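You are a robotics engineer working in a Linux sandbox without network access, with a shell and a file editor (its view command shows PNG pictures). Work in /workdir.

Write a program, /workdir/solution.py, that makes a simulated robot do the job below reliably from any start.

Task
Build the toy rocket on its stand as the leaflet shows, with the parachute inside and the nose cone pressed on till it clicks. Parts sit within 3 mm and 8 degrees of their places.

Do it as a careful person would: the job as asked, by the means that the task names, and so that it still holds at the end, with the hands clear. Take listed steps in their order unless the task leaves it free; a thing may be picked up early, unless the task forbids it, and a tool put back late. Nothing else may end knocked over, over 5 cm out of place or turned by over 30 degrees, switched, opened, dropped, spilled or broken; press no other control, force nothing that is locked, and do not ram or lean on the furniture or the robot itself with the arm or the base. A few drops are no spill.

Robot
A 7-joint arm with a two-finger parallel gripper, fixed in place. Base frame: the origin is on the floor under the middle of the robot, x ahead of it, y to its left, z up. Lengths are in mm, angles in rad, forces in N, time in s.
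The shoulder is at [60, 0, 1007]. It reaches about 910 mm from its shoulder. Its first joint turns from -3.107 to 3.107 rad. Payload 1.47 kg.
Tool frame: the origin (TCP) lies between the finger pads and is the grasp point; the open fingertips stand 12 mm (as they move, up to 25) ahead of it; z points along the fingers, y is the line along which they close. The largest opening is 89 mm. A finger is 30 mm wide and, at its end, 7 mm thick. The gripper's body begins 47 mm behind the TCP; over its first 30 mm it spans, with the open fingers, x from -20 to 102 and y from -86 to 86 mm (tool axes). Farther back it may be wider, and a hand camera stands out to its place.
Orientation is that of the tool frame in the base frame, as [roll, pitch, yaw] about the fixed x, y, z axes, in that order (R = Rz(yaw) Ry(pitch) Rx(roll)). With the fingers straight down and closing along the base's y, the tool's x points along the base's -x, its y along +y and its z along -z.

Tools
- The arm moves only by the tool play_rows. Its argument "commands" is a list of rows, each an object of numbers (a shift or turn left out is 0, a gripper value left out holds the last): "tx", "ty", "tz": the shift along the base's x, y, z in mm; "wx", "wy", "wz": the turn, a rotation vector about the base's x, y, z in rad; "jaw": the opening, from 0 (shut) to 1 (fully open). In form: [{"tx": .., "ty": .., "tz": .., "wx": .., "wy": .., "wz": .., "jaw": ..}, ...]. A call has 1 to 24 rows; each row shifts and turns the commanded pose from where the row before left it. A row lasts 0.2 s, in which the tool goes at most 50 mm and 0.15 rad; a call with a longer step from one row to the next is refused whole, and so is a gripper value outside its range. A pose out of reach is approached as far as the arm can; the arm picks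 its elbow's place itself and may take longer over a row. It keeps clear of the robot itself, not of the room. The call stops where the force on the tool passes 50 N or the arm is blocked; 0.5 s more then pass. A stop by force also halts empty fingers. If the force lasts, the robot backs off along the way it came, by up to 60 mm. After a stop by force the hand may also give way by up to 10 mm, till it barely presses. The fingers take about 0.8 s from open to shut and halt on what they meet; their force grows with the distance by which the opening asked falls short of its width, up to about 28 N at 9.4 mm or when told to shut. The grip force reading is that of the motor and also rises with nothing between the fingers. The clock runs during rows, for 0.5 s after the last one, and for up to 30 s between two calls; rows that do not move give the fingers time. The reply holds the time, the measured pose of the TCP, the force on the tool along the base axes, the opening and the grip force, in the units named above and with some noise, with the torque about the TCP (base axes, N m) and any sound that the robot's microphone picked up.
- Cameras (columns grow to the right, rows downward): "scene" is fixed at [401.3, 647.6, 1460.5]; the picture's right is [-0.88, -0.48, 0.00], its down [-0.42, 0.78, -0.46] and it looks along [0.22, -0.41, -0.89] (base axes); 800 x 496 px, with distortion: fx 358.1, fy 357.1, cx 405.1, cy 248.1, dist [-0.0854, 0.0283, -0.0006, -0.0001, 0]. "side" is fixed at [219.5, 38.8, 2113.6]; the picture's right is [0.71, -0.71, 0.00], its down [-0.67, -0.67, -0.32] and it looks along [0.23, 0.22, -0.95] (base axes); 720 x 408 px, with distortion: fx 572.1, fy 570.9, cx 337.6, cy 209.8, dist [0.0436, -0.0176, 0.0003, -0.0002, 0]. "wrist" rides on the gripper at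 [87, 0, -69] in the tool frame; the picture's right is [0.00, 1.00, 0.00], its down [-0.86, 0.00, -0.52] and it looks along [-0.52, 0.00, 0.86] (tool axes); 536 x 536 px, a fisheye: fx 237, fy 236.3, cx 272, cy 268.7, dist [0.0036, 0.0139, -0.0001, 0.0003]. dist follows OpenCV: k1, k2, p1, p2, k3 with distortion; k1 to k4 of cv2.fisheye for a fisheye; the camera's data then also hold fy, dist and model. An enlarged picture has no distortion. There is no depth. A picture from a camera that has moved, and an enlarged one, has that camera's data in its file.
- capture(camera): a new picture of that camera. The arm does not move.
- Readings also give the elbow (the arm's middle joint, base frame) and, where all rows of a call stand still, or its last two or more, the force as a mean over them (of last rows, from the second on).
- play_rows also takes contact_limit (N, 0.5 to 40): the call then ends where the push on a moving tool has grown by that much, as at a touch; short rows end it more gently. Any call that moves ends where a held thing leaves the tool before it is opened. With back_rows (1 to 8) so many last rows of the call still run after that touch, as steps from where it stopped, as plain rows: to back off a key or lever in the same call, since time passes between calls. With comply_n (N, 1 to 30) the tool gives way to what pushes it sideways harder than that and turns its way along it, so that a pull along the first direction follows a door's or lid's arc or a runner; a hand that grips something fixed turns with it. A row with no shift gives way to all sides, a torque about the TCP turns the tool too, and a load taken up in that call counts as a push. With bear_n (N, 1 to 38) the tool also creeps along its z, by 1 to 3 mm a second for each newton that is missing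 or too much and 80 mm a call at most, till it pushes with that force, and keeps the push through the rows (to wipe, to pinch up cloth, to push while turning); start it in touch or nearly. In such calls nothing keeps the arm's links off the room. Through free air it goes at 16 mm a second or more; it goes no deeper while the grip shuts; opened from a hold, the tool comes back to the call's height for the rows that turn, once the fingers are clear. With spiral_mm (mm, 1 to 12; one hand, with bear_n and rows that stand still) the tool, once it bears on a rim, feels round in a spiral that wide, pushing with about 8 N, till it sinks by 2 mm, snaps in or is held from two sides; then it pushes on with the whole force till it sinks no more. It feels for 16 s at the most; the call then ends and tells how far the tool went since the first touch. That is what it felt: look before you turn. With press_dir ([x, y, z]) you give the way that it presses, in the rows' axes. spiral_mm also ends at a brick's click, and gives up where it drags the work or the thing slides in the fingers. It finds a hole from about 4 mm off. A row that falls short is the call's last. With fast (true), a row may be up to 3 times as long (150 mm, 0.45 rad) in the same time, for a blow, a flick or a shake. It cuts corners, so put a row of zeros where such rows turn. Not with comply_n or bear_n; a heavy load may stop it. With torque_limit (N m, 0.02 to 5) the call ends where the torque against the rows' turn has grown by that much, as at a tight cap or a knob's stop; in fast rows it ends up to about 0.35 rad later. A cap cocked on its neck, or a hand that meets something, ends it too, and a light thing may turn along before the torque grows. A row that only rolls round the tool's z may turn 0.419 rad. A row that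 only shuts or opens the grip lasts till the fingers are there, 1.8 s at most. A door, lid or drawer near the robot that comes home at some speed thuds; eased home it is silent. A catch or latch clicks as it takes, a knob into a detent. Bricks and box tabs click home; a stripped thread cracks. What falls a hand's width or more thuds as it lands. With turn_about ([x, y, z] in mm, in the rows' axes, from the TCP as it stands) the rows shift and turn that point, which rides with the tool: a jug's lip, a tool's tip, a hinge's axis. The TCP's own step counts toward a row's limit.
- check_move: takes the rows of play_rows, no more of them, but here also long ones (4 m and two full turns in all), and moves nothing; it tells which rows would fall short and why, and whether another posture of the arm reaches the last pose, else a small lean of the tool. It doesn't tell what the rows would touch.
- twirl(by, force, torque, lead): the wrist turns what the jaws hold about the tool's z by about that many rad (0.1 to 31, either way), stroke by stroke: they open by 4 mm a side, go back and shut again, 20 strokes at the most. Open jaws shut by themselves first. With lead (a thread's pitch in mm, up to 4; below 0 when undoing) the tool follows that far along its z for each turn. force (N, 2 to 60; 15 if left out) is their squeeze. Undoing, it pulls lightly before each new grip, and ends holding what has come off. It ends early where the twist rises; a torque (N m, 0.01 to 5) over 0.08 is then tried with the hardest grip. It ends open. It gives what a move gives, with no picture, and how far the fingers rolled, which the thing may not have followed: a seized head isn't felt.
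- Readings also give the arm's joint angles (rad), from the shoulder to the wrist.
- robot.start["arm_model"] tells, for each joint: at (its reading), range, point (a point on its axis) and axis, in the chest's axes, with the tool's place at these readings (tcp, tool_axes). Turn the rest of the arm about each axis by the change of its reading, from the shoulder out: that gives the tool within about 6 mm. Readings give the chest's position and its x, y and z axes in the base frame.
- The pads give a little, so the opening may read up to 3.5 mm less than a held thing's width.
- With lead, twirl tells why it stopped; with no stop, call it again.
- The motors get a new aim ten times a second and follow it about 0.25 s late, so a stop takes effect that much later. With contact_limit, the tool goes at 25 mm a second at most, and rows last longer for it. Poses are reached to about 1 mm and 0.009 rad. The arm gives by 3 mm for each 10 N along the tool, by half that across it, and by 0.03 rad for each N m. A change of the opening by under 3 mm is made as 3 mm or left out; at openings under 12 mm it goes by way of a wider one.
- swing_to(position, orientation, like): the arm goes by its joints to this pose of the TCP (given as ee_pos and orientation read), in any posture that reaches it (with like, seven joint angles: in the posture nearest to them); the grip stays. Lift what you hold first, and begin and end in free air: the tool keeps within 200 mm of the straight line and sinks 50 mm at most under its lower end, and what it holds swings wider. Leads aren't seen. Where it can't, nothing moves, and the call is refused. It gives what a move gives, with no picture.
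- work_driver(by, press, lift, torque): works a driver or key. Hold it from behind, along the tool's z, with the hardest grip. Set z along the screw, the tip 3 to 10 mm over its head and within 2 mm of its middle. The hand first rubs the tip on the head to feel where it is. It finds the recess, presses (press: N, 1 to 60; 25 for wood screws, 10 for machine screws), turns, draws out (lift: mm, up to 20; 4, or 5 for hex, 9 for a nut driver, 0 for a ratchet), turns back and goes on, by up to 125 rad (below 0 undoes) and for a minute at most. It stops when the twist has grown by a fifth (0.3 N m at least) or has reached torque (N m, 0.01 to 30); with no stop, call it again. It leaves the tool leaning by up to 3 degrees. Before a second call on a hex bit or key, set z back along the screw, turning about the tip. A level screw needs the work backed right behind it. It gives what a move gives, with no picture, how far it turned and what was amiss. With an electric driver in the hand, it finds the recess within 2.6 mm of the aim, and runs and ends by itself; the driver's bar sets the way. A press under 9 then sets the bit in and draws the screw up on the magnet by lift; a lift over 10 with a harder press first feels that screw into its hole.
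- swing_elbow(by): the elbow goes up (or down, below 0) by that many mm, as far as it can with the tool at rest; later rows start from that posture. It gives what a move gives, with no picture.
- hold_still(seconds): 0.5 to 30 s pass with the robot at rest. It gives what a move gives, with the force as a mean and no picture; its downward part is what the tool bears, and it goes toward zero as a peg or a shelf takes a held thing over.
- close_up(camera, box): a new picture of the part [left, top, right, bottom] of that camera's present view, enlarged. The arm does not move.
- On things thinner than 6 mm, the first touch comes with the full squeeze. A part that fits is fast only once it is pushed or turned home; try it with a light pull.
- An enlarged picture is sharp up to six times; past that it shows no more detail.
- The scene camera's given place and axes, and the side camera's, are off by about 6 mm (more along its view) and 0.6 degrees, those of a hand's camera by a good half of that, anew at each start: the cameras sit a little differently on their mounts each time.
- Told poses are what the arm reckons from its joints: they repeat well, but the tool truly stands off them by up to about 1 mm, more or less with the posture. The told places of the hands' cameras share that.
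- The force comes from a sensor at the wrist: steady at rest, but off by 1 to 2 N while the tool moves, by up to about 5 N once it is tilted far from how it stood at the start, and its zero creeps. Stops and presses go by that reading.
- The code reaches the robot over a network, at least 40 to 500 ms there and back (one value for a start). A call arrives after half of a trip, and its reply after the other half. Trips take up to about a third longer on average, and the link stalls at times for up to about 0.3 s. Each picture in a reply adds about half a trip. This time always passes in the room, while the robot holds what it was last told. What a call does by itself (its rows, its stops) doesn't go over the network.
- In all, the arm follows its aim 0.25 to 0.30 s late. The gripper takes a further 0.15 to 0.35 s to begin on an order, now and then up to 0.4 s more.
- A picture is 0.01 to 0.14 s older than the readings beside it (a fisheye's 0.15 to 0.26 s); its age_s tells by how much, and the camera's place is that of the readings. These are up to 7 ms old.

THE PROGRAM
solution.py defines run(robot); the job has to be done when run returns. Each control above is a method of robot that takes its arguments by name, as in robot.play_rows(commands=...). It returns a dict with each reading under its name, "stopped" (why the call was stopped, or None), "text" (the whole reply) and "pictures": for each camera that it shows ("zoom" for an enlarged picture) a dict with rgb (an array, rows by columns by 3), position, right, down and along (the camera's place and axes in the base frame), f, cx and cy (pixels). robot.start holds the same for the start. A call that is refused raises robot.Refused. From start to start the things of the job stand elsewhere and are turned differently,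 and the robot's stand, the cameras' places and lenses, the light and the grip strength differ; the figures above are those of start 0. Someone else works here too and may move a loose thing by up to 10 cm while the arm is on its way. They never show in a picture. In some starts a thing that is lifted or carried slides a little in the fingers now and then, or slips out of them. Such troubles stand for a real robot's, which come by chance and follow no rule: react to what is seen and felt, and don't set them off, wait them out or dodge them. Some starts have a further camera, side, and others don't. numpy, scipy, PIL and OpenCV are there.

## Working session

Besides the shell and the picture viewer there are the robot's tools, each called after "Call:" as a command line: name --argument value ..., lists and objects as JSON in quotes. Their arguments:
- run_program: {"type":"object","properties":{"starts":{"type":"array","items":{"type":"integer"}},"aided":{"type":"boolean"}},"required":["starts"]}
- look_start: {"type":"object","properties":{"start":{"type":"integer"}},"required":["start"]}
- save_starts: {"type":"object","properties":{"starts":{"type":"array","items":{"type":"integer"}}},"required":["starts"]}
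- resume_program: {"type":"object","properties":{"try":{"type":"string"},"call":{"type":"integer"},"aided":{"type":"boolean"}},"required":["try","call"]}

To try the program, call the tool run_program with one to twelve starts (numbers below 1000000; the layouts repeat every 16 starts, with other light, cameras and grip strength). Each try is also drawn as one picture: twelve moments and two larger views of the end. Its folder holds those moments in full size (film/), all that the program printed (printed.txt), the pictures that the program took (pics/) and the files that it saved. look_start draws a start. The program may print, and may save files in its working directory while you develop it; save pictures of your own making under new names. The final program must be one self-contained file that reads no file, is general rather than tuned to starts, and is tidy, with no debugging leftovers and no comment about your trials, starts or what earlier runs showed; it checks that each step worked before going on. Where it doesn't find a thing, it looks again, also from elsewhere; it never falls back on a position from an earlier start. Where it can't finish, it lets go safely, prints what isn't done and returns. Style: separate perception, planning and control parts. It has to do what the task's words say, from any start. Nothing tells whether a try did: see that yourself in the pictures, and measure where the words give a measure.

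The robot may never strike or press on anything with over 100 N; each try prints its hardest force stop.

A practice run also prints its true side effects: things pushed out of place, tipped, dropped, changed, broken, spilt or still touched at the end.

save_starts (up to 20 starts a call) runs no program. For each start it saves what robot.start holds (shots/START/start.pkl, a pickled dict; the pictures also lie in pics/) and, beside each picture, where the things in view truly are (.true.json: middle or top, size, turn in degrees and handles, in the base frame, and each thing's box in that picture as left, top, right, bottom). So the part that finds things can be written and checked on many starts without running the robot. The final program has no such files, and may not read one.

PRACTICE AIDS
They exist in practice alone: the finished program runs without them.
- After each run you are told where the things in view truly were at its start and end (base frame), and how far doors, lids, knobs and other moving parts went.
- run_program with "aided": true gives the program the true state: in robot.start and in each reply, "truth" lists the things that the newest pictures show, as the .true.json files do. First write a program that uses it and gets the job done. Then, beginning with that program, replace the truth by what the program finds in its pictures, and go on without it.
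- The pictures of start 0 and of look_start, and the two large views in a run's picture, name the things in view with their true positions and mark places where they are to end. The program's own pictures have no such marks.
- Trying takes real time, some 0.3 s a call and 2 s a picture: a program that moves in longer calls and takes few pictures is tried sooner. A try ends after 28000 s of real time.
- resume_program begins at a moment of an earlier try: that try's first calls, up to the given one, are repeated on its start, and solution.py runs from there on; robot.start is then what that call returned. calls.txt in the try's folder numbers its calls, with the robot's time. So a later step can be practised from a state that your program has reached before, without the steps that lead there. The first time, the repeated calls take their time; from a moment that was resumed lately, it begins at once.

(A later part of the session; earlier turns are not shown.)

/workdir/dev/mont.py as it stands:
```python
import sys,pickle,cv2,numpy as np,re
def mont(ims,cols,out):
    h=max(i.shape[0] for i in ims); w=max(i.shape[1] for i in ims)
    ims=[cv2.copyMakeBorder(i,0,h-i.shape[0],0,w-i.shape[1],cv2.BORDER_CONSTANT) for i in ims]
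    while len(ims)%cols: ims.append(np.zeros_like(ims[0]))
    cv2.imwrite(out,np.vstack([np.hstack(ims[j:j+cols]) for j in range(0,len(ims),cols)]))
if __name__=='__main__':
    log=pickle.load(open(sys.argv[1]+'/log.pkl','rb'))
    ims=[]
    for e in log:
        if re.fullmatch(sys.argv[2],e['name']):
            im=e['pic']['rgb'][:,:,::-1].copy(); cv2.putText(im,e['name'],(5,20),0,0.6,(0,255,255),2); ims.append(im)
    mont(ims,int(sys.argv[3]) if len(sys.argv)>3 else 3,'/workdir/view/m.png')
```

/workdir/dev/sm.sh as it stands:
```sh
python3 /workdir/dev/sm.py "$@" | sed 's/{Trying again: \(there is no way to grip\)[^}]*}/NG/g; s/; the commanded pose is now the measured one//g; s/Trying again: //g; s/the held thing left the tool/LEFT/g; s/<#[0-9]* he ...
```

Call:
run_program --starts '[32,33,34,35,36,37,38,39,40,41,42,43]'

```text
start 32: the program ran to its end; ended at 546 s after 345 calls; force stops 0; side effects: none; picture: runs/025_start32/film.png
truly, at the start (base frame, mm): rocket stand middle [438.0, 677.0, 768.0], turned 8.0 degrees; tail section middle [432.0, 241.0, 776.0], turned -119.0 degrees; rocket fin middle [606.0, 178.0, 778.0], turned -47.0 degrees; rocket fin middle [653.0, 221.0, 778.0], turned -47.0 degrees; rocket fin middle [663.0, 116.0, 778.0], turned -47.0 degrees; rocket fin middle [710.0, 159.0, 778.0], turned -47.0 degrees; body tube middle [422.0, 502.0, 787.0], turned 139.0 degrees; rolled parachute middle [336.0, 565.0, 771.0], turned 167.0 degrees; nose cone middle [309.0, 334.0, 759.0], turned -97.0 degrees; leaflet middle [706.0, 481.0, 873.0], turned -38.0 degrees; fin holder middle [657.0, 170.0, 752.0], turned -47.0 degrees
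truly, at the end (base frame, mm): rocket stand middle [196.0, 606.0, 768.0], turned 9.0 degrees; tail section middle [196.0, 606.0, 802.0], turned -81.0 degrees; rocket fin middle [191.0, 642.0, 796.0], turned 99.0 degrees; rocket fin middle [160.0, 600.0, 795.0], turned -171.0 degrees; rocket fin middle [232.0, 612.0, 795.0], turned 9.0 degrees; rocket fin middle [201.0, 570.0, 795.0], turned -82.0 degrees; body tube middle [196.0, 606.0, 869.0], turned 163.0 degrees; rolled parachute middle [197.0, 608.0, 871.0], turned -173.0 degrees; nose cone middle [196.0, 606.0, 942.0], turned -83.0 degrees
Trying again: the tail section is not where it was
The rocket is built.

start 33: the program ran to its end; ended at 808 s after 471 calls; force stops 0; side effects: none; picture: runs/025_start33/film.png
truly, at the start (base frame, mm): rocket stand middle [426.0, 325.0, 768.0], turned -51.0 degrees; tail section middle [332.0, 397.0, 776.0], turned 64.0 degrees; rocket fin middle [538.0, 145.0, 778.0], turned -49.0 degrees; rocket fin middle [587.0, 187.0, 778.0], turned -49.0 degrees; rocket fin middle [594.0, 82.0, 778.0], turned -49.0 degrees; rocket fin middle [642.0, 124.0, 778.0], turned -49.0 degrees; body tube middle [342.0, 571.0, 787.0], turned 151.0 degrees; rolled parachute middle [226.0, 427.0, 771.0], turned 74.0 degrees; nose cone middle [245.0, 522.0, 759.0], turned -64.0 degrees; fin holder middle [589.0, 136.0, 752.0], turned -49.0 degrees
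truly, at the end (base frame, mm): rocket stand middle [426.0, 325.0, 768.0], turned -51.0 degrees; tail section middle [426.0, 325.0, 802.0], turned 39.0 degrees; rocket fin middle [403.0, 353.0, 795.0], turned 129.0 degrees; rocket fin middle [398.0, 302.0, 795.0], turned -141.0 degrees; rocket fin middle [449.0, 297.0, 795.0], turned -51.0 degrees; rocket fin middle [454.0, 348.0, 795.0], turned 39.0 degrees; body tube middle [426.0, 325.0, 869.0], turned 130.0 degrees; rolled parachute middle [427.0, 325.0, 871.0], turned 38.0 degrees; nose cone middle [426.0, 325.0, 942.0], turned -110.0 degrees; leaflet middle [626.0, 458.0, 873.0], turned -59.0 degrees; fin holder middle [589.0, 135.0, 752.0], turned -49.0 degrees
Trying again: the fin was not found
Trying again: the fin was not found
Trying again: the fin was not found
Trying again: the fin was not found
Trying again: the fin was not found
The rocket is built.

start 34: the program ran to its end; ended at 606 s after 341 calls; force stops 0; side effects: none; picture: runs/025_start34/film.png
truly, at the start (base frame, mm): rocket stand middle [443.0, 303.0, 768.0], turned 43.0 degrees; tail section middle [256.0, 251.0, 776.0], turned 65.0 degrees; rocket fin middle [614.0, 217.0, 778.0], turned -17.0 degrees; rocket fin middle [633.0, 279.0, 778.0], turned -17.0 degrees; rocket fin middle [694.0, 192.0, 778.0], turned -17.0 degrees; rocket fin middle [713.0, 253.0, 778.0], turned -17.0 degrees; body tube middle [328.0, 528.0, 787.0], turned -157.0 degrees; rolled parachute middle [299.0, 461.0, 771.0], turned -3.0 degrees; nose cone middle [216.0, 375.0, 759.0], turned -51.0 degrees
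truly, at the end (base frame, mm): rocket stand middle [443.0, 303.0, 768.0], turned 43.0 degrees; tail section middle [443.0, 303.0, 802.0], turned 43.0 degrees; rocket fin middle [470.0, 328.0, 795.0], turned 43.0 degrees; rocket fin middle [467.0, 277.0, 795.0], turned -47.0 degrees; rocket fin middle [418.0, 330.0, 795.0], turned 133.0 degrees; rocket fin middle [416.0, 279.0, 795.0], turned -137.0 degrees; body tube middle [443.0, 303.0, 869.0], turned -174.0 degrees; rolled parachute middle [445.0, 304.0, 871.0], turned -20.0 degrees; nose cone middle [443.0, 303.0, 942.0], turned -137.0 degrees; fin holder middle [662.0, 236.0, 752.0], turned -17.0 degrees; leaflet middle [702.0, 516.0, 873.0], turned -48.0 degrees
The rocket is built.

start 35: the program ran to its end; ended at 517 s after 348 calls; force stops 0; side effects: none; picture: runs/025_start35/film.png
truly, at the start (base frame, mm): rocket stand middle [473.0, 423.0, 768.0], turned 48.0 degrees; tail section middle [246.0, 431.0, 776.0], turned -156.0 degrees; rocket fin middle [505.0, 101.0, 778.0], turned -50.0 degrees; rocket fin middle [555.0, 142.0, 778.0], turned -50.0 degrees; rocket fin middle [559.0, 37.0, 778.0], turned -50.0 degrees; rocket fin middle [608.0, 77.0, 778.0], turned -50.0 degrees; body tube middle [338.0, 542.0, 787.0], turned 72.0 degrees; rolled parachute middle [590.0, 253.0, 771.0], turned -138.0 degrees; nose cone middle [379.0, 341.0, 759.0], turned -12.0 degrees
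truly, at the end (base frame, mm): rocket stand middle [473.0, 423.0, 768.0], turned 48.0 degrees; tail section middle [473.0, 424.0, 802.0], turned -132.0 degrees; rocket fin middle [497.0, 451.0, 796.0], turned 48.0 degrees; rocket fin middle [449.0, 397.0, 795.0], turned -132.0 degrees; rocket fin middle [446.0, 448.0, 795.0], turned 138.0 degrees; rocket fin middle [500.0, 399.0, 795.0], turned -42.0 degrees; body tube middle [473.0, 424.0, 869.0], turned 60.0 degrees; rolled parachute middle [474.0, 425.0, 871.0], turned -122.0 degrees; nose cone middle [473.0, 424.0, 942.0], turned -103.0 degrees; fin holder middle [555.0, 89.0, 752.0], turned -50.0 degrees
The rocket is built.

start 36: the program ran to its end; ended at 550 s after 373 calls; force stops 0; side effects: none; picture: runs/025_start36/film.png
truly, at the start (base frame, mm): rocket stand middle [393.0, -195.0, 768.0], turned -71.0 degrees; tail section middle [361.0, -52.0, 776.0], turned -68.0 degrees; rocket fin middle [443.0, -475.0, 778.0], turned -56.0 degrees; rocket fin middle [496.0, -439.0, 778.0], turned -56.0 degrees; rocket fin middle [489.0, -544.0, 778.0], turned -56.0 degrees; rocket fin middle [543.0, -509.0, 778.0], turned -56.0 degrees; body tube middle [568.0, -165.0, 787.0], turned 9.0 degrees; rolled parachute middle [525.0, 22.0, 771.0], turned -4.0 degrees; nose cone middle [610.0, -40.0, 760.0], turned 84.0 degrees; fin holder middle [492.0, -491.0, 752.0], turned -56.0 degrees
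truly, at the end (base frame, mm): rocket stand middle [393.0, -195.0, 768.0], turned -71.0 degrees; tail section middle [393.0, -195.0, 802.0], turned -71.0 degrees; rocket fin middle [405.0, -230.0, 796.0], turned -72.0 degrees; rocket fin middle [428.0, -184.0, 795.0], turned 19.0 degrees; rocket fin middle [359.0, -207.0, 796.0], turned -161.0 degrees; rocket fin middle [382.0, -161.0, 796.0], turned 108.0 degrees; body tube middle [394.0, -195.0, 869.0], turned -3.0 degrees; rolled parachute middle [396.0, -197.0, 871.0], turned -34.0 degrees; nose cone middle [394.0, -195.0, 942.0], turned 55.0 degrees; fin holder middle [492.0, -491.0, 752.0], turned -56.0 degrees
Trying again: the tail section is not where it was
The rocket is built.

start 37: the program ran to its end; ended at 551 s after 373 calls; force stops 0; side effects: none; picture: runs/025_start37/film.png
truly, at the start (base frame, mm): rocket stand middle [474.0, 331.0, 768.0], turned -142.0 degrees; tail section middle [383.0, 604.0, 776.0], turned 114.0 degrees; rocket fin middle [516.0, 25.0, 778.0], turned -25.0 degrees; rocket fin middle [542.0, 83.0, 778.0], turned -25.0 degrees; rocket fin middle [592.0, -10.0, 778.0], turned -25.0 degrees; rocket fin middle [619.0, 49.0, 778.0], turned -25.0 degrees; body tube middle [407.0, 464.0, 787.0], turned 100.0 degrees; rolled parachute middle [662.0, 252.0, 771.0], turned 134.0 degrees; nose cone middle [365.0, 262.0, 759.0], turned 131.0 degrees; fin holder middle [566.0, 37.0, 752.0], turned -25.0 degrees
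truly, at the end (base frame, mm): rocket stand middle [474.0, 331.0, 768.0], turned -142.0 degrees; tail section middle [474.0, 331.0, 802.0], turned 128.0 degrees; rocket fin middle [502.0, 354.0, 796.0], turned 41.0 degrees; rocket fin middle [452.0, 360.0, 796.0], turned 126.0 degrees; rocket fin middle [446.0, 308.0, 795.0], turned -142.0 degrees; rocket fin middle [496.0, 302.0, 795.0], turned -52.0 degrees; body tube middle [474.0, 331.0, 869.0], turned 78.0 degrees; rolled parachute middle [474.0, 332.0, 871.0], turned 172.0 degrees; nose cone middle [474.0, 331.0, 942.0], turned -155.0 degrees; leaflet middle [655.0, 480.0, 873.0], turned -47.0 degrees; fin holder middle [566.0, 38.0, 752.0], turned -24.0 degrees
Trying again: the tail section is not where it was
The rocket is built.

start 38: the program ran to its end; ended at 625 s after 357 calls; force stops 0; side effects: none; picture: runs/025_start38/film.png
truly, at the start (base frame, mm): rocket stand middle [535.0, 245.0, 768.0], turned 148.0 degrees; tail section middle [471.0, 84.0, 776.0], turned -137.0 degrees; rocket fin middle [678.0, 51.0, 778.0], turned -11.0 degrees; rocket fin middle [690.0, 114.0, 778.0], turned -11.0 degrees; rocket fin middle [760.0, 35.0, 778.0], turned -11.0 degrees; rocket fin middle [772.0, 97.0, 778.0], turned -11.0 degrees; body tube middle [351.0, 207.0, 787.0], turned 96.0 degrees; rolled parachute middle [472.0, 382.0, 771.0], turned 97.0 degrees; nose cone middle [405.0, 495.0, 760.0], turned -36.0 degrees
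truly, at the end (base frame, mm): rocket stand middle [535.0, 245.0, 768.0], turned 148.0 degrees; tail section middle [535.0, 245.0, 802.0], turned -122.0 degrees; rocket fin middle [554.0, 275.0, 795.0], turned 58.0 degrees; rocket fin middle [566.0, 226.0, 795.0], turned -32.0 degrees; rocket fin middle [504.0, 264.0, 795.0], turned 148.0 degrees; rocket fin middle [516.0, 214.0, 795.0], turned -123.0 degrees; body tube middle [535.0, 245.0, 869.0], turned 95.0 degrees; rolled parachute middle [537.0, 245.0, 871.0], turned 82.0 degrees; nose cone middle [535.0, 245.0, 942.0], turned -161.0 degrees; fin holder middle [724.0, 74.0, 752.0], turned -11.0 degrees
The rocket is built.

start 39: the program ran to its end; ended at 465 s after 301 calls; force stops 0; side effects: none; picture: runs/025_start39/film.png
truly, at the start (base frame, mm): rocket stand middle [587.0, 165.0, 768.0], turned -86.0 degrees; tail section middle [544.0, 9.0, 776.0], turned 71.0 degrees; rocket fin middle [647.0, -25.0, 778.0], turned -44.0 degrees; rocket fin middle [691.0, 21.0, 778.0], turned -44.0 degrees; rocket fin middle [708.0, -83.0, 778.0], turned -44.0 degrees; rocket fin middle [752.0, -37.0, 778.0], turned -44.0 degrees; body tube middle [469.0, 344.0, 787.0], turned 5.0 degrees; rolled parachute middle [378.0, 217.0, 771.0], turned -100.0 degrees; nose cone middle [648.0, 343.0, 759.0], turned 42.0 degrees
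truly, at the end (base frame, mm): rocket stand middle [587.0, 165.0, 768.0], turned -86.0 degrees; tail section middle [587.0, 165.0, 802.0], turned 94.0 degrees; rocket fin middle [623.0, 167.0, 795.0], turned 4.0 degrees; rocket fin middle [585.0, 201.0, 795.0], turned 94.0 degrees; rocket fin middle [589.0, 129.0, 795.0], turned -86.0 degrees; rocket fin middle [550.0, 163.0, 795.0], turned -176.0 degrees; body tube middle [587.0, 165.0, 869.0], turned -21.0 degrees; rolled parachute middle [587.0, 163.0, 871.0], turned -106.0 degrees; nose cone middle [587.0, 165.0, 942.0], turned -161.0 degrees; fin holder middle [698.0, -31.0, 752.0], turned -44.0 degrees
The rocket is built.

start 40: the program ran to its end; ended at 467 s after 319 calls; force stops 0; side effects: none; picture: runs/025_start40/film.png
truly, at the start (base frame, mm): rocket stand middle [653.0, 223.0, 768.0], turned -50.0 degrees; tail section middle [552.0, 112.0, 776.0], turned 66.0 degrees; rocket fin middle [641.0, -9.0, 778.0], turned -65.0 degrees; rocket fin middle [699.0, 18.0, 778.0], turned -65.0 degrees; rocket fin middle [676.0, -85.0, 778.0], turned -65.0 degrees; rocket fin middle [734.0, -58.0, 778.0], turned -65.0 degrees; body tube middle [553.0, 378.0, 787.0], turned 175.0 degrees; rolled parachute middle [315.0, 397.0, 771.0], turned -139.0 degrees; nose cone middle [383.0, 253.0, 759.0], turned -44.0 degrees; fin holder middle [687.0, -33.0, 752.0], turned -65.0 degrees
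truly, at the end (base frame, mm): rocket stand middle [653.0, 223.0, 768.0], turned -50.0 degrees; tail section middle [653.0, 223.0, 802.0], turned 40.0 degrees; rocket fin middle [680.0, 247.0, 796.0], turned 40.0 degrees; rocket fin middle [625.0, 199.0, 795.0], turned -140.0 degrees; rocket fin middle [676.0, 195.0, 795.0], turned -50.0 degrees; rocket fin middle [630.0, 251.0, 796.0], turned 130.0 degrees; body tube middle [653.0, 223.0, 869.0], turned 170.0 degrees; rolled parachute middle [655.0, 223.0, 871.0], turned -173.0 degrees; nose cone middle [653.0, 223.0, 942.0], turned -140.0 degrees; fin holder middle [686.0, -33.0, 752.0], turned -65.0 degrees
The rocket is built.

start 41: the program ran to its end; ended at 540 s after 306 calls; force stops 0; side effects: none; picture: runs/025_start41/film.png
truly, at the start (base frame, mm): rocket stand middle [598.0, 228.0, 768.0], turned -166.0 degrees; tail section middle [311.0, 374.0, 776.0], turned 8.0 degrees; rocket fin middle [722.0, 44.0, 778.0], turned -60.0 degrees; rocket fin middle [777.0, 76.0, 778.0], turned -60.0 degrees; rocket fin middle [763.0, -29.0, 778.0], turned -60.0 degrees; rocket fin middle [819.0, 3.0, 778.0], turned -60.0 degrees; body tube middle [357.0, 438.0, 787.0], turned -126.0 degrees; rolled parachute middle [492.0, 553.0, 771.0], turned 12.0 degrees; nose cone middle [511.0, 361.0, 759.0], turned -85.0 degrees
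truly, at the end (base frame, mm): rocket stand middle [598.0, 228.0, 768.0], turned -166.0 degrees; tail section middle [598.0, 228.0, 802.0], turned -76.0 degrees; rocket fin middle [633.0, 237.0, 796.0], turned 14.0 degrees; rocket fin middle [607.0, 193.0, 795.0], turned -76.0 degrees; rocket fin middle [589.0, 263.0, 795.0], turned 104.0 degrees; rocket fin middle [563.0, 219.0, 795.0], turned -166.0 degrees; body tube middle [598.0, 228.0, 869.0], turned -157.0 degrees; rolled parachute middle [599.0, 230.0, 871.0], turned -5.0 degrees; nose cone middle [598.0, 228.0, 942.0], turned -136.0 degrees
The rocket is built.

start 42: the program ran to its end; ended at 543 s after 289 calls; force stops 0; side effects: none; picture: runs/025_start42/film.png
truly, at the start (base frame, mm): rocket stand middle [405.0, 414.0, 768.0], turned -115.0 degrees; tail section middle [261.0, 459.0, 776.0], turned -151.0 degrees; rocket fin middle [633.0, 332.0, 778.0], turned -62.0 degrees; rocket fin middle [690.0, 361.0, 778.0], turned -62.0 degrees; rocket fin middle [672.0, 257.0, 778.0], turned -62.0 degrees; rocket fin middle [728.0, 287.0, 778.0], turned -62.0 degrees; body tube middle [317.0, 573.0, 787.0], turned -154.0 degrees; rolled parachute middle [598.0, 215.0, 771.0], turned 100.0 degrees; nose cone middle [569.0, 415.0, 759.0], turned 161.0 degrees; fin holder middle [680.0, 310.0, 752.0], turned -62.0 degrees
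truly, at the end (base frame, mm): rocket stand middle [405.0, 414.0, 768.0], turned -115.0 degrees; tail section middle [405.0, 414.0, 802.0], turned 155.0 degrees; rocket fin middle [421.0, 446.0, 795.0], turned 64.0 degrees; rocket fin middle [373.0, 429.0, 795.0], turned 155.0 degrees; rocket fin middle [438.0, 398.0, 795.0], turned -26.0 degrees; rocket fin middle [390.0, 381.0, 795.0], turned -115.0 degrees; body tube middle [406.0, 414.0, 869.0], turned -165.0 degrees; rolled parachute middle [407.0, 415.0, 871.0], turned 131.0 degrees; nose cone middle [406.0, 414.0, 942.0], turned -27.0 degrees
The rocket is built.

start 43: the program ran to its end; ended at 462 s after 286 calls; force stops 0; side effects: none; picture: runs/025_start43/film.png
truly, at the start (base frame, mm): rocket stand middle [417.0, 213.0, 768.0], turned -36.0 degrees; tail section middle [328.0, 385.0, 776.0], turned 163.0 degrees; rocket fin middle [579.0, 47.0, 778.0], turned -38.0 degrees; rocket fin middle [618.0, 97.0, 778.0], turned -38.0 degrees; rocket fin middle [646.0, -5.0, 778.0], turned -38.0 degrees; rocket fin middle [685.0, 46.0, 778.0], turned -38.0 degrees; body tube middle [516.0, 322.0, 787.0], turned 118.0 degrees; rolled parachute middle [256.0, 250.0, 771.0], turned 16.0 degrees; nose cone middle [457.0, 395.0, 759.0], turned 172.0 degrees
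truly, at the end (base frame, mm): rocket stand middle [417.0, 213.0, 768.0], turned -36.0 degrees; tail section middle [417.0, 213.0, 802.0], turned 145.0 degrees; rocket fin middle [437.0, 243.0, 795.0], turned 55.0 degrees; rocket fin middle [446.0, 192.0, 795.0], turned -36.0 degrees; rocket fin middle [387.0, 234.0, 795.0], turned 145.0 degrees; rocket fin middle [396.0, 183.0, 796.0], turned -125.0 degrees; body tube middle [417.0, 213.0, 869.0], turned 112.0 degrees; rolled parachute middle [417.0, 213.0, 871.0], turned -9.0 degrees; nose cone middle [417.0, 213.0, 942.0], turned -82.0 degrees; fin holder middle [630.0, 46.0, 752.0], turned -38.0 degrees; leaflet middle [722.0, 465.0, 873.0], turned -43.0 degrees
The rocket is built.
```

```bash
cd /workdir/dev && W=2600 bash sm.sh 025 33; W=700 bash sm.sh 025 32 36 37
```

```text
025_start33 | tail: L0.1 F9/3 h-0.2 | fin: {locate fin} FALLEN o017 0.00 z766 [0.0,0.0,1.0] FALLEN o019 0.98 z778 [0.0,0.0,1.0] {locate fin} FALLEN o025 0.00 z743 [-0.05,-1.0,-0.0] FALLEN o027 0.00 z766 [0.0,0.0,1.0] HELD o030 0.94 [1.1, 0.1, -1.9] [0.0, -0.0, 0.0] n6 L1.2 F6/1 h0.2 | fin: {locate fin} FALLEN o040 0.00 z766 [0.0,0.0,1.0] n6 L-0.3 F6/2 h-1.2 | fin: {locate fin} FALLEN o053 0.00 z743 [-0.05,-1.0,-0.0] n6 L-0.1 F8/2 h-1.0 | fin: {locate fin} FALLEN o066 0.00 z743 [-0.05,-1.0,-0.0] {the fin was not found} | fin: FALLEN o080 0.00 z743 [-0.05,-1.0,-0.0] {the fin was not found} FALLEN o094 0.00 z743 [-0.05,-1.0,-0.0] {the fin was not found} FALLEN o108 0.00 z743 [-0.05,-1.0,-0.0] {the fin was not found} FALLEN o122 0.00 z743 [-0.05,-1.0,-0.0] {the fin was not found} FALLEN o136 0.95 z778 [-0.0,-0.0,1.0] n6 L0.1 F7/1 h-0.8 h-1.1 h-1.2 h1.1 h-1.6 | body: L-0.3 F5/2 h-0.1 | para: L34.6/35 F0/0 h-1.2 | nose: L-0.2 F8/1 h0.3 SNAP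 PL0.1 F34/3 h-1.2 {The rocket is built.}
025_start32 | tail: {put_down} FIT o012 tail 0.04 {the tail section is not where it was} | tail: FIT o014 tail 0.02 {locate tail section} FALLEN o017 0.90 z778 [-0.0,0.0,1.0] L0.3 F6/1 h0.2 | fin: {locate fin} FALLEN o030 0.92 z779 [-0.01,0.0,1.0] n6 L0.9 F6/1 h-0.2 | fin: n6 L-0.0 F5/2 h-0.5 | fin: n6 L-0.4 F5/2 h-1.5 | fin: HELD o054 0.91 [1.3, 0.1, -2.3] [0.0, -0.01, 0.0] n6 L0.5 F6/2 h0.9 h0.5 h-1.3 h0.1 h9.9 PL-0.2 F6/1 h-1.2 | body: L-0.3 F6/1 h-0.4 | para: L35.6/35 F0/0 h-3.1 | nose: L-0.1 F6/1 h0.3 SNAP PL-0.2 F24/3 h-1.3 {The rocket is built.}
025_start36 | tail: FIT o009 tail 0.08 {the tail section is not where it was} | tail: FIT o011 tail 0.09 {locate tail section} FALLEN o014 0.73 z778 [0.0,-0.0,1.0] L0.1 F8/3 h-0.2 | fin: {locate fin} FALLEN o027 0.74 z780 [-0.0,-0.03,1.0] {locate fin} FALLEN o033 0.65 z780 [0.01,-0.09,1.0] n13 L0.1 F9/3 h7.2(o039 0.35) h1.2 | fin: {locate fin} FALLEN o047 0.75 z778 [0.0,0.01,1.0] {locate fin} FALLEN o053 0.82 z777 [0.01,-0.01,1.0] n5 L0.6 F7/1 h-0.1 | fin: {locate fin} FALLEN o066 0.62 z778 [-0.0,-0.07,1.0] n6 L-0.1 F8/1 h-0.7 | fin: {locate fin} FALLEN o079 0.70 z780 [-0.0,-0.05,1.0] FIT o081 fin 0.61 n6 L2.0 F7/3 h0.9 h2.2 h-0.4 h0.0 h2.7 | body: L-0.1 F6/2 h-0.2 | para: L34.8/35 F0/0 h7.2
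025_start37 | tail: FIT o009 tail 0.12 {the tail section is not where it was} | tail: FIT o011 tail 0.15 {locate tail section} FALLEN o014 0.63 z772 [0.0,-0.0,1.0] L-0.0 F7/2 h-0.1 | fin: {locate fin} FALLEN o024 0.00 z766 [0.0,0.0,1.0] FALLEN o029 0.00 z743 [-0.05,1.0,-0.0] {locate fin} FALLEN o035 0.00 z743 [-0.05,-1.0,-0.0] FALLEN o037 0.67 z780 [-0.02,0.04,1.0] FIT o039 fin 0.59 HELD o040 0.89 [-0.4, -0.1, -0.9] [0.0, -0.04, -0.0] n6 L2.7 F15/3 h-0.2 PL-1.3 F12/3 h-0.7 | fin: n7 L0.2 F5/1 h-0.3 | fin: n9 L-0.5 F6/1 h-0.5 | fin: n9 L-0.1 F7/2 h0.2 h-2.6 h0.5 h-1.1 h8.5 PL-0.1 F5/1 h-0.8 | body: L-0.1 F6/1 h0.1 | para: HELD o083 0.98 [-1.9, -0.0, 1.0] [-0.0, 0.01, 0.0] L36.1/35 F0/0 h-2.6 
```

```bash
cd /workdir/dev && for s in 32 33 34 35 36 37 38 39 40 41 42 43; do echo -n "$s:$(grep -c '>> locate' ../runs/025_start$s/trace.txt) "; done; echo; grep -v '^#' ../runs/025_start33/trace.txt | grep -v PRINT | sed -n 1,75p | cut -c1-170; cat src/45_refine.py
```

```text
32:2 33:10 34:1 35:3 36:7 37:3 38:2 39:1 40:1 41:0 42:0 43:0 
>> survey
  view o001
>> travel
  view o002
>> travel
  view o003
>> travel
  view o004
  search fin holder 0.86U[590.0, 135.0] 0.52U[616.0, 108.0] 0.52U[564.0, 162.0]
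  search stand 0.93U[425.0, 325.0] 0.30U[430.0, 292.0] 0.21U[316.0, 422.0]
  search nose cone 0.87L[245.0, 520.0] 0.60U[234.0, 520.0] 0.43L[214.0, 542.0]
  search parachute 0.64U[224.0, 430.0] 0.50L[215.0, 435.0] 0.32U[331.0, 395.0]
  search tail section 0.86U[330.0, 396.0] 0.69L[330.0, 400.0] 0.31U[341.0, 568.0]
  search body tube 0.64U[341.0, 568.0] 0.57L[335.0, 599.0] 0.43L[345.0, 562.0]
>> advance tail section stand
>> place_stand
>> inspect stand
>> travel
  view o005 fin h 0.90/0.8 stand 0.91/1.0 nose  0.88/1.0 parac 0.71/1.0 tail  0.86/1.0 body  0.72/0.8
  fit o006 stand share 0.90 at [425.7, 324.4, 740.2] yaw 38.4 axis [0.0, 0.001, 1.0] moved [0.7, -0.6, 0.2]
>> park
>> fetch tail section stand
>> inspect tail section
>> travel
  view o007 stand 0.91/1.0 nose  0.85/1.0 parac 0.66/1.0 tail  0.84/1.0 body  0.83/0.8
  fit o008 tail section share 0.94 at [331.6, 396.8, 740.7] yaw 63.6 axis [0.001, 0.001, 1.0] moved [1.9, 0.8, 0.7]
  grip tail S 0/0 r481
>> pick tail section
>> travel
  fit o009 tail section share 0.88 at [331.6, 396.7, 740.9] yaw 63.7 axis [0.001, 0.001, 1.0] moved [-0.1, -0.2, 0.9]
>> insert stand
>> travel
  held o010 tail section share 0.89 slid [0.14, -0.01, 0.07] turn [0.001, -0.004, -0.003]
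  held o011 tail section share 0.89 slid [0.03, -0.02, -0.04] turn [0.001, -0.002, 0.003]
  fit o012 stand share 0.90 at [425.6, 324.3, 740.8] yaw 38.8 axis [-0.001, -0.0, 1.0] moved [-0.1, -0.1, 0.8]
>> secure tail section
  height o013 tail section -0.2 share 0.91
>> advance fin tail section
>> park
>> fetch fin tail section
>> inspect fin holder
>> travel
  view o014 fin h 0.91/0.8 stand 0.90/0.8
  fit o015 fin holder share 1.00 at [588.7, 135.1, 740.1] yaw 131.1 axis [0.0, -0.0, 1.0] moved [-1.3, 0.1, 0.1]
  fit  fin share 0.44 at [654.3, 108.1, 752.1] yaw 131.2 axis [0.0, -0.0, 1.0] moved [-0.4, -0.0, 0.0]
  fit  fin share 0.54 at [604.3, 64.6, 752.1] yaw 124.6 axis [0.0, -0.0, 1.0] moved [-2.2, -1.5, 0.0]
  fit  fin share 0.51 at [597.8, 170.9, 752.1] yaw 126.3 axis [0.0, -0.0, 1.0] moved [-1.8, -0.5, -0.0]
  fit  fin share 0.79 at [554.9, 126.4, 752.1] yaw 132.1 axis [0.0, 0.0, 1.0] moved [3.6, -2.9, 0.0]
  fit  fin share 1.00 at [522.3, 163.0, 752.1] yaw -48.8 axis [-0.0, -0.001, 1.0] moved [-0.4, 0.9, -0.0]
  fit  fin share 0.97 at [570.6, 205.1, 752.1] yaw -49.0 axis [0.0, -0.0, 1.0] moved [-0.3, 0.9, -0.0]
  fit  fin share 1.00 at [577.8, 99.5, 752.1] yaw -49.2 axis [-0.0, -0.0, 1.0] moved [-0.2, 0.7, 0.0]
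  fit  fin share 0.96 at [625.9, 141.5, 752.1] yaw -48.9 axis [0.0, 0.0, 1.0] moved [-0.3, 0.6, -0.0]
>> locate fin
>> travel
  view o016 fin h 0.87/0.9 stand 0.90/0.8
  search fin 0.37U[650.0, 131.0] 0.34L[589.0, 220.0] 0.32L[585.0, 220.0]
>> study fin
>> travel
>> travel
  fallen o017 fin share 0.00 centre [650.0, 131.0, 765.6] up [0.0, 0.0, 1.0] 1s
>> study fin
>> travel
>> travel
  swing wanted [0.5, -0.0, -0.0, 2.4, -0.0, 0.5, 0.0] got [0.4, -0.0, 0.2, 2.4, 0.0, 0.5, -0.0]
  fallen o019 fin share 0.98 centre [586.2, 187.0, 778.3] up [0.0, 0.0, 1.0] 1s
>> locate fin
>> travel
  view o021 fin h 0.90/0.8 stand 0.82/0.8
  search fin 0.24U[645.0, 126.0] 0.19L[660.0, 110.0] 0.19L[660.0, 134.0]
>> travel
  view o022 fin h 0.90/0.8 stand 0.93/0.7
  search fin 0.25U[645.0, 130.0] 0.21L[660.0, 131.0] 0.19L[665.0, 130.0]
>> travel
  view o023 fin h 0.92/0.8 stand 0.95/0.7 parac 0.60/1.0
  search fin 0.23U[645.0, 130.0] 0.21L[661.0, 130.0] 0.20L[665.0, 126.0]

# ======================================================================================
# Perception: exact poses from enlarged pictures
# ======================================================================================

def spun(pose, angle):
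    """The pose, turned about its own z."""
    return pose @ Pose.upright(0, 0, 0, angle)


def fit_resting(part, pose, picture, screens, reach, rough):
    """Fits a part that rests on something level, within `reach` mm of `pose`. If `rough`, its turn is open."""
    sightings, centre = [Sighting(part.shape, picture, screens)], pose(part.centre)
    standing = abs(pose.axis[2]) > 0.9
    guesses = [pose]
    if rough and (not standing or part.period > QUARTER):
        turns = [end + angle for end in ((0,) if standing else (0, math.pi)) for angle in np.arange(-4, 5) * 0.07]
        guesses = [pose.turned(turn(UP * angle), centre) for angle in turns]
    guesses = best_matches(sightings, guesses, reach, np.eye(3)[:2])[:2]
    fits = []
    for guess in guesses:
        if standing:
            pivot, spread = Pose(None, guess(part.centre)), [8, 8, 0.3 if part is FIN else 1, 0.004, 0.004, 0.15 if part.period else 1e-4]
        else:
            across = unit(np.cross(guess.axis, UP))
            pivot = Pose(np.c_[np.cross(across, guess.axis), across, guess.axis], guess(part.centre))
            spread = [0.7, 8, 8, 0.15, 0.01, 0.01] if part is FIN else [1.5, 8, 8, 0.15, 0.04, 0.15 if part.period else 1e-4]
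        fit = fit_pose(sightings, guess, pivot, spread)
        if rough and part.period == QUARTER:
            spins = best_matches(sightings, [spun(fit[0], a) for a in np.arange(12) * QUARTER / 12], 0, [UP])
            fit = max((fit_pose(sightings, spin, pivot, spread) for spin in spins[:3]), key=lambda entry: entry[1])
        fits.append(fit)
    pose, share = max(fits, key=lambda entry: entry[1])
    if part is TUBE and (rough or not standing):
        front = 21 * unit(pose.inv()(picture.pose.p) * [1, 1, 0])
        if redness(picture, pose(front + UP * 86)) > redness(picture, pose(front + UP * 9)) + 0.3:
            return fit_resting(part, pose @ Pose(DOWNWARD, UP * 95), picture, screens, 3, False)
    return pose, share


def redness(picture, point):
    u, v = np.clip(picture.project(point), 4, np.array(picture.rgb.shape[1::-1]) - 5).astype(int)
    red, green, _ = picture.rgb[v - 4:v + 5, u - 4:u + 5].mean((0, 1)) + 4
    return math.log(red / green)


def fit_fins(ways, picture, screens, count):
    """Of the holder's possible poses, the one that best shows `count` fins, and the poses of those it shows."""
    results = []
    for way in ways:
        cheeks = [*screens, way(HOLDER.shape.faces)]
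        fits = [fit_resting(FIN, way @ place, picture, cheeks, 2, False) for place in FIN_PLACES]
        fits = [(pose, share) for pose, share in fits
                if share > 0.55 and Sighting(FIN.shape, picture, cheeks).cover(pose, 'red') > 0]
        results.append((way, sorted(fits, key=lambda fit: -fit[1])[:count]))
    way, fits = max(results, key=lambda result: sum(share for _, share in result[1]))
    return way, [pose for pose, _ in fits]


def patch_of(part, point, picture, solids):
    """The pixels of the patch of the part's colour around a point, leaving out what the solids cover."""
    scale = picture.scale(point)
    mask = (picture.colours()[part.colour] > 0.2) & ~silhouette(picture, solids, 2)
    _, labels, stats, _ = cv2.connectedComponentsWithStats(cv2.morphologyEx(mask.astype(np.uint8), cv2.MORPH_OPEN, np.ones((5, 5))))
    mask = (labels > 0) & (stats[labels, cv2.CC_STAT_AREA] > 40 * scale ** 2)
    _, labels = cv2.connectedComponents(cv2.dilate(mask.astype(np.uint8), np.ones((int(4 * scale),) * 2)))
    pixels, labels = np.argwhere(mask)[:, ::-1], labels[mask]
    nearness = np.exp(-((pixels - picture.project(point)) ** 2).sum(1) / (30 * scale) ** 2)
    return pixels[labels == np.argmax(np.bincount(labels, nearness, 1))]


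def outline_guesses(part, point, pictures, solids, count=12):
    """Poses, turned in all different ways, whose outlines match the part's patches in the pictures.

    Outlines are compared by how far they extend in each of many directions.
    """
    patches = [patch_of(part, point, picture, solids) for picture in pictures]
    if min(map(len, patches)) < 100:
        return []
    compass = np.array([heading(angle)[:2] for angle in np.arange(24) * math.pi / 12]).T
    corners = part.corners - part.centre
    wanted = np.concatenate([(patch @ compass).max(0) for patch in patches])

    def extents(points):
        return np.concatenate([(picture.project(points) @ compass).max(-2) for picture in pictures], -1)

    def misfit(change, rotation, centre):
        return np.r_[extents(corners @ (turn(change[3:]) @ rotation).T + centre + change[:3]) - wanted, change[3:]]

    slopes = extents((point + np.eye(3))[:, None]) - extents(point[None])
    turns = Rotation.random(20000 if part is FIN else 1000, 0)
    gaps = wanted - extents(corners @ turns.inv().as_matrix() + point)
    shifts = gaps @ np.linalg.pinv(slopes)
    costs, guesses = np.abs(gaps - shifts @ slopes).sum(1), []
    for _ in range(count):
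        k = int(np.argmin(costs))
        rotation, centre = turns[k].as_matrix(), point + shifts[k]
        change = least_squares(misfit, np.zeros(6), loss='cauchy', f_scale=4, x_scale=[1, 1, 1, 0.04, 0.04, 0.04],
                               max_nfev=25, args=(rotation, centre)).x
        guesses.append(Pose(turn(change[3:]) @ rotation, centre + change[:3]) @ Pose(None, -part.centre))
        near = (turns * turns[k].inv()).magnitude() < 0.3 if part is FIN else turns.apply(UP) @ rotation[:, 2] > 0.95
        costs[near] = math.inf
    return guesses


def fit_fallen(part, pose, sightings, solids):
    """Fits a part that lies anyhow near `pose`, in two pictures. The solids are those of things that look like it."""
    picture, centre = sightings[0].picture, pose(part.centre)
    guesses = outline_guesses(part, centre, [sighting.picture for sighting in sightings], solids)
    if part is not FIN:
        pose = fit_resting(part, pose, picture, [sightings[0].screens], 14, True)[0]
        ray = picture.pose.p - pose(part.centre)
        guesses += [pose.shifted(ray / ray[2] * height) for height in (0, 7, 14)]
    fits = []
    for guess in guesses:
        if part.period == QUARTER:
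            guess = best_matches(sightings, [spun(guess, a) for a in np.arange(12) * QUARTER / 12], 0, [UP])[0]
        fits.append(fit_pose(sightings, guess, Pose(guess.R, guess(part.centre)),
                             [6, 6, 6, 0.15, 0.15, 0.15 if part.period else 1e-4], (12, 9, 6, 4, 3, 2.5, 2, 2)))
    fits = [fit for fit in fits if fit[0](part.corners)[:, 2].min() > TABLE - 8]
    covers = np.array([sum(s.cover(pose, 'red') for s in sightings) * (part.colour == 'red') for pose, _ in fits])
    if not fits or part.colour == 'red' and covers.max() < 1000:
        return pose, 0.0
    return fits[np.argmax([share for _, share in fits] + 0.8 * covers / max(covers.max(), 1000))]


def fit_held(part, offset, picture, width, down):
    """Fits the part in the fingers, where it may have turned or slid `down` from `offset`. All is in the tool frame."""
    sighting, pads = Sighting(part.shape, picture, [hand_shape(width).faces]), Pose(None, UP * 8)
    spread = [0.6, 0.2, 2, 0.004, 0.03, 0.004] if part is FIN else [1.5, 0.5, 2, 0.015, 0.05, 0.04]
    fits = [fit_pose([sighting], offset, pads, spread)]
    for slide in range(0, 37, 4):
        guesses = [offset.turned(turn([0, k * 0.07, 0]), pads.p).shifted(slide * unit(down * [1, 0, 1])) for k in range(-5, 6)]
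        fits += [fit_pose([sighting], guess, pads, spread) for guess in best_matches([sighting], guesses, 2, np.eye(3)[::2])[:2]]
    covers = np.array([max(0, sighting.cover(pose, 'red')) * (part.colour == 'red') for pose, _ in fits])
    changes = np.array([np.linalg.norm(pose(part.skin) - offset(part.skin), axis=1).max() for pose, _ in fits])
    doubt = 0.4 if part is FIN and offset.R[0, 0] > 0 else 0.15        # seen tip first, a fin tells little
    merits = [share for _, share in fits] + 0.8 * covers / max(covers.max(), 1000) - doubt * ramp(changes, 0, 4)
    return fits[np.argmax(merits)]


def fit_height(part, seat, depth, picture, screens):
    """How far above its seat a part stands, at most `depth`, and the share of its edges that agree."""
    sightings = [Sighting(part.shape, picture, screens)]
    guesses = [seat.shifted(UP * height) for height in np.arange(0, depth + 3, 3.0)]
    guesses = [seat] + best_matches(sightings, guesses, 2, np.eye(3)[:2])[:2]
    spread = [0.7, 0.7, 8, 0.01, 0.01, 0.03 if part.period else 1e-4]
    fits = [fit_pose(sightings, seat, seat, spread, start=guess) for guess in guesses]
    pose, share = max(fits, key=lambda fit: fit[1] - 0.005 * abs(fit[0].p[2] - seat.p[2]))
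    return pose.p[2] - seat.p[2], share
```

```bash
cd /workdir/dev && cat src/30_camera.py; cat ov.py; python3 ov.py 025_start33 15 17 19 136
```

```text
# ======================================================================================
# Perception: pictures and edge fitting
# ======================================================================================

class Picture:
    """A picture with its lens and its pose (columns: right, down, along) in some frame."""

    def __init__(self, data, pose=None):
        self.data = data
        self.rgb = np.asarray(data['rgb'])
        if pose is None:
            axes = np.array([data['right'], data['down'], data['along']], float).T
            pose = Pose(Rotation.from_matrix(axes).as_matrix(), data['position'])
        self.pose = pose
        self.focal = np.array([data['f'], data.get('fy', data['f'])], float)
        self.centre = np.array([data['cx'], data['cy']], float)
        self.model = data.get('model')
        self.dist = np.asarray(data.get('dist', np.zeros(5)), float)
        self.cache = {}

    def seen_in(self, frame):
        """The same picture, with its pose given in another frame."""
        other = Picture(self.data, frame.inv() @ self.pose)
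        other.cache = self.cache
        return other

    def project(self, points):
        q = (np.asarray(points, float) - self.pose.p) @ self.pose.R
        xy, depth = q[..., :2], q[..., 2:]
        if self.model == 'fisheye':
            r = np.maximum(np.linalg.norm(xy, axis=-1, keepdims=True), 1e-9)
            t = np.arctan2(r, depth)
            flat = xy / r * t * (1 + sum(k * t ** (2 * i + 2) for i, k in enumerate(self.dist[:4])))
            valid = t < 1.1
        else:
            flat = xy / np.maximum(depth, 1e-3)
            valid = depth > 1.0
            if self.model is not None:
                k1, k2, p1, p2, k3 = self.dist
                x, y = flat[..., :1], flat[..., 1:]
                valid &= x * x + y * y < 4.0
                r2 = np.minimum(x * x + y * y, 4.0)
                flat = flat * (1 + r2 * (k1 + r2 * (k2 + r2 * k3))) + np.concatenate(
                    [2 * p1 * x * y + p2 * (r2 + 2 * x * x), p1 * (r2 + 2 * y * y) + 2 * p2 * x * y], -1)
        return np.where(valid, flat * self.focal + self.centre, -1e4)

    def scale(self, point):
        """Pixels to the millimetre at a point."""
        return self.focal[0] / np.linalg.norm(point - self.pose.p)

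    def shows(self, pixels, margin=2):
        size = np.array(self.rgb.shape[1::-1])
        return ((pixels >= margin) & (pixels <= size - 1 - margin)).all(-1)

    def tones(self):
        """The picture with its dark tones stretched, so that edges in shadow count too."""
        if 'tones' not in self.cache:
            smooth = cv2.GaussianBlur(self.rgb.astype(np.float32), (0, 0), 0.9)
            self.cache['tones'] = 8 * (smooth + 8) ** 0.62
        return self.cache['tones']

    def colours(self):
        if 'colours' not in self.cache:
            self.cache['colours'] = colour_maps(self.rgb)
        return self.cache['colours']

    def edge_maps(self, blur):
        """Edge strength (0 to 1) for eight directions of the normal, spread by `blur` pixels."""
        if blur not in self.cache:
            gx, gy = (cv2.Sobel(self.tones(), cv2.CV_32F, *d, scale=1 / 8) for d in ((1, 0), (0, 1)))
            xx, xy, yy = (gx * gx).sum(2), (gx * gy).sum(2), (gy * gy).sum(2)
            disc = cv2.getStructuringElement(cv2.MORPH_ELLIPSE, (2 * blur + 1,) * 2)
            maps = []
            for a in np.arange(8) * math.pi / 8:
                c, s = math.cos(a), math.sin(a)
                across = np.sqrt(np.maximum(c * c * xx + 2 * c * s * xy + s * s * yy, 0))
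                along = np.sqrt(np.maximum(s * s * xx - 2 * c * s * xy + c * c * yy, 0))
                strength = np.maximum(across - 1.3 * along - 0.8, 0)
                strength = cv2.dilate(strength / (strength + 3.0), disc)
                maps.append(cv2.GaussianBlur(strength, (0, 0), 0.6 * blur + 0.3))
            self.cache[blur] = np.array(maps, np.float32)
        return self.cache[blur]


class Sighting:
    """A shape to be found in a picture, with the faces of other things that may hide it."""

    def __init__(self, shape, picture, screens=()):
        self.shape, self.picture = shape, picture
        self.screens = np.concatenate([np.zeros((0, 3, 3)), *screens])

    def edges(self, pose):
        """The edge points in view (part's frame), their pixels and their normals in the picture."""
        eye = pose.inv()(self.picture.pose.p)
        points, tangents = self.shape.outline(eye)
        pixels = self.picture.project(pose(points))
        keep = self.picture.shows(pixels, 5) & (np.abs((unit(points - eye) * tangents).sum(1)) < 0.985)
        keep[keep] = ~hidden(eye, points[keep], self.shape.faces)
        keep[keep] = ~hidden(self.picture.pose.p, pose(points[keep]), self.screens)
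        along = unit(self.picture.project(pose(points[keep] + 0.1 * tangents[keep])) - pixels[keep])
        return points[keep], pixels[keep], np.c_[-along[:, 1], along[:, 0]]

    def cover(self, pose, colour):
        """By how many pixels more of the shape's face in view has the colour named than lacks it."""
        picture, faces = self.picture, pose(self.shape.faces)
        blends = np.array([c for c in itertools.product(range(1, 8), repeat=3) if sum(c) == 9]) / 9
        rays = faces.mean(1) - picture.pose.p
        normals = np.cross(faces[:, 1] - faces[:, 0], faces[:, 2] - faces[:, 0])
        areas = np.abs((normals * unit(rays)).sum(1)) / (rays ** 2).sum(1) * picture.focal[0] ** 2 / 2 / len(blends)
        points = (blends @ faces).reshape(-1, 3)
        pixels = picture.project(points)
        keep = picture.shows(pixels) & ~hidden(picture.pose.p, points, np.concatenate([faces, self.screens]))
        u, v = pixels[keep].round().astype(int).T
        return float((2 * picture.colours()[colour][v, u] - 1) @ areas.repeat(len(blends))[keep])

    def measure(self, pixels, normals, reach):
        """For each edge point: the offset (pixels) to the likeliest edge nearby, and its weight."""
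        steps = np.arange(-math.ceil(reach) - 1, math.ceil(reach) + 1.01, 0.5)
        along = np.c_[normals[:, 1], -normals[:, 0]]
        profile = 0
        for side in (-2, 0, 2):
            grid = (pixels + side * along)[:, None] + steps[None, :, None] * normals[:, None]
            profile = profile + cv2.remap(self.picture.tones(), grid.astype(np.float32), None,
                                          cv2.INTER_LINEAR, borderMode=cv2.BORDER_REPLICATE) / 3
        slope = np.linalg.norm(profile[:, 2:] - profile[:, :-2], axis=2)
        before, here, after, steps = slope[:, :-2], slope[:, 1:-1], slope[:, 2:], steps[2:-2]
        worth = np.maximum(here - 1.2, 0)
        worth = worth / (worth + 4.0) * ((here >= before) & (here > after))
        best = np.argmax(worth * np.exp(-(steps / reach) ** 2), axis=1)
        rows = np.arange(len(best))
        b, h, a = before[rows, best], here[rows, best], after[rows, best]
        fine = np.clip(0.25 * (b - a) / np.minimum(b - 2 * h + a, -1e-6), -0.25, 0.25)
        return steps[best] + fine, worth[rows, best]


def edge_scores(sightings, pose, shifts, blur):
    """How well the shape's edges lie on the pictures' edges, for each of many shifts of its pose."""
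    total, count = np.zeros(len(shifts)), 0
    for sighting in sightings:
        points, _, normals = sighting.edges(pose)
        thin = slice(None, None, max(1, len(points) // 160))
        points, normals = points[thin], normals[thin]
        pixels = sighting.picture.project(pose(points) + shifts[:, None])
        maps = sighting.picture.edge_maps(blur)
        direction = np.round(np.arctan2(normals[:, 1], normals[:, 0]) / (math.pi / 8)).astype(int) % 8
        u, v = np.clip(np.round(pixels), 0, [maps.shape[2] - 1, maps.shape[1] - 1]).astype(int).transpose(2, 0, 1)
        total += (maps[direction, v, u] * sighting.picture.shows(pixels)).sum(1)
        count += len(points)
    return total / max(count, 20)


def best_matches(sightings, poses, reach, directions):
    """The poses, each shifted by up to `reach` mm along the directions to fit best; the best first."""
    step = max(6 / sightings[0].picture.scale(poses[0].p), reach / 14)
    ticks = np.arange(-round(reach / step), round(reach / step) + 1) * step
    shifts = np.stack(np.meshgrid(*[ticks] * len(directions)), -1).reshape(-1, len(directions)) @ np.array(directions)
    scores = np.array([edge_scores(sightings, pose, shifts, 3) for pose in poses])
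    return [poses[k].shifted(shifts[np.argmax(scores[k])]) for k in np.argsort(-scores.max(1))]


def fit_pose(sightings, likely, pivot, spread, reaches=(9, 6, 4, 3, 2.5, 2, 2), start=None):
    """Moves a pose, from `start` or else from `likely`, till the shape's edges lie on the pictures' edges.

    `spread` says how far it is apt to be from `likely`: along the axes of the frame `pivot` (mm), and
    about them (rad). Returns the pose and the share of the edge points that lie on an edge.
    """
    stiffness = np.diag(1 / np.asarray(spread, float) ** 2)
    pose, local, share = start or likely, pivot.inv() @ likely, 0.0
    shift = pivot.inv() @ pose @ local.inv()
    moved = np.r_[shift.p, turn_vector(shift.R)]
    blur = sightings[0].shape.roughness * sightings[0].picture.scale(likely.p)
    for reach in np.add(reaches, blur):
        rows, offsets, weights = [], [], []
        for sighting in sightings:
            points, pixels, normals = sighting.edges(pose)
            if len(points) < 3:
                continue
            offset, weight = sighting.measure(pixels, normals, reach)
            placed = pose(points)
            slope = np.stack([((sighting.picture.project(placed + 0.05 * e) - pixels) * normals).sum(1) / 0.05
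                              for e in np.eye(3)], 1)
            rows.append(np.c_[slope @ pivot.R, np.cross(placed - pivot(moved[:3]), slope) @ pivot.R])
            offsets.append(offset)
            weights.append(weight)
        if sum(map(len, rows)) < 15:
            return pose, 0.0
        rows, offsets, weights = np.vstack(rows), np.concatenate(offsets), np.concatenate(weights)
        step = np.zeros(6)
        for scale in (reach, reach / 2, reach / 3, reach / 3):
            w = 0.2 / (1 + blur ** 2 / 4) * weights / (1 + ((offsets - rows @ step) / scale) ** 2) ** 2
            step = np.linalg.solve(rows.T @ (rows * w[:, None]) + stiffness,
                                   rows.T @ (w * offsets) - stiffness @ moved)
        moved = np.r_[moved[:3] + step[:3], turn_vector(turn(step[3:]) @ turn(moved[3:]))]
        pose = pivot @ Pose(turn(moved[3:]), moved[:3]) @ local
        share = float(np.mean((np.abs(offsets - rows @ step) < 1.3 + blur) & (weights > 0.1)))
    return pose, share


def fit_mount(pictures, width):
    """The hand camera's true pose in the tool frame, from enlarged pictures of the two fingers."""
    sightings = [Sighting(hand_shape(width), Picture(picture.data, CAMERA_MOUNT)) for picture in pictures]
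    guesses = [Pose(None, CAMERA_MOUNT.axis * depth) for depth in range(-9, 10, 3)]
    guesses = best_matches(sightings, guesses, 11, CAMERA_MOUNT.R.T[:2])[:3]
    fits = [fit_pose(sightings, guess, CAMERA_MOUNT, [4, 4, 4, 0.007, 0.007, 0.007], (16, 12, 9, 6, 4, 3, 2.5, 2, 2))
            for guess in guesses]
    hand, share = max(fits, key=lambda fit: fit[1])
    return hand.inv() @ CAMERA_MOUNT, share

import sys,cv2,glob
from mont import mont
ims=[]; run=None
for a in sys.argv[1:]:
    if '_' in a: run=a; continue
    im=cv2.imread(f'/workdir/runs/{run}/o{int(a):03d}.jpg'); im=cv2.resize(im,(400,400),interpolation=cv2.INTER_AREA) if len(sys.argv)>8 else im
    cv2.putText(im,f'{run[-2:]}:{a}',(5,im.shape[0]-8),0,0.5,(255,255,255),1); ims.append(im)
mont(ims,min(3,len(ims)) if len(sys.argv)<=8 else 4,'/workdir/view/m.png')
```

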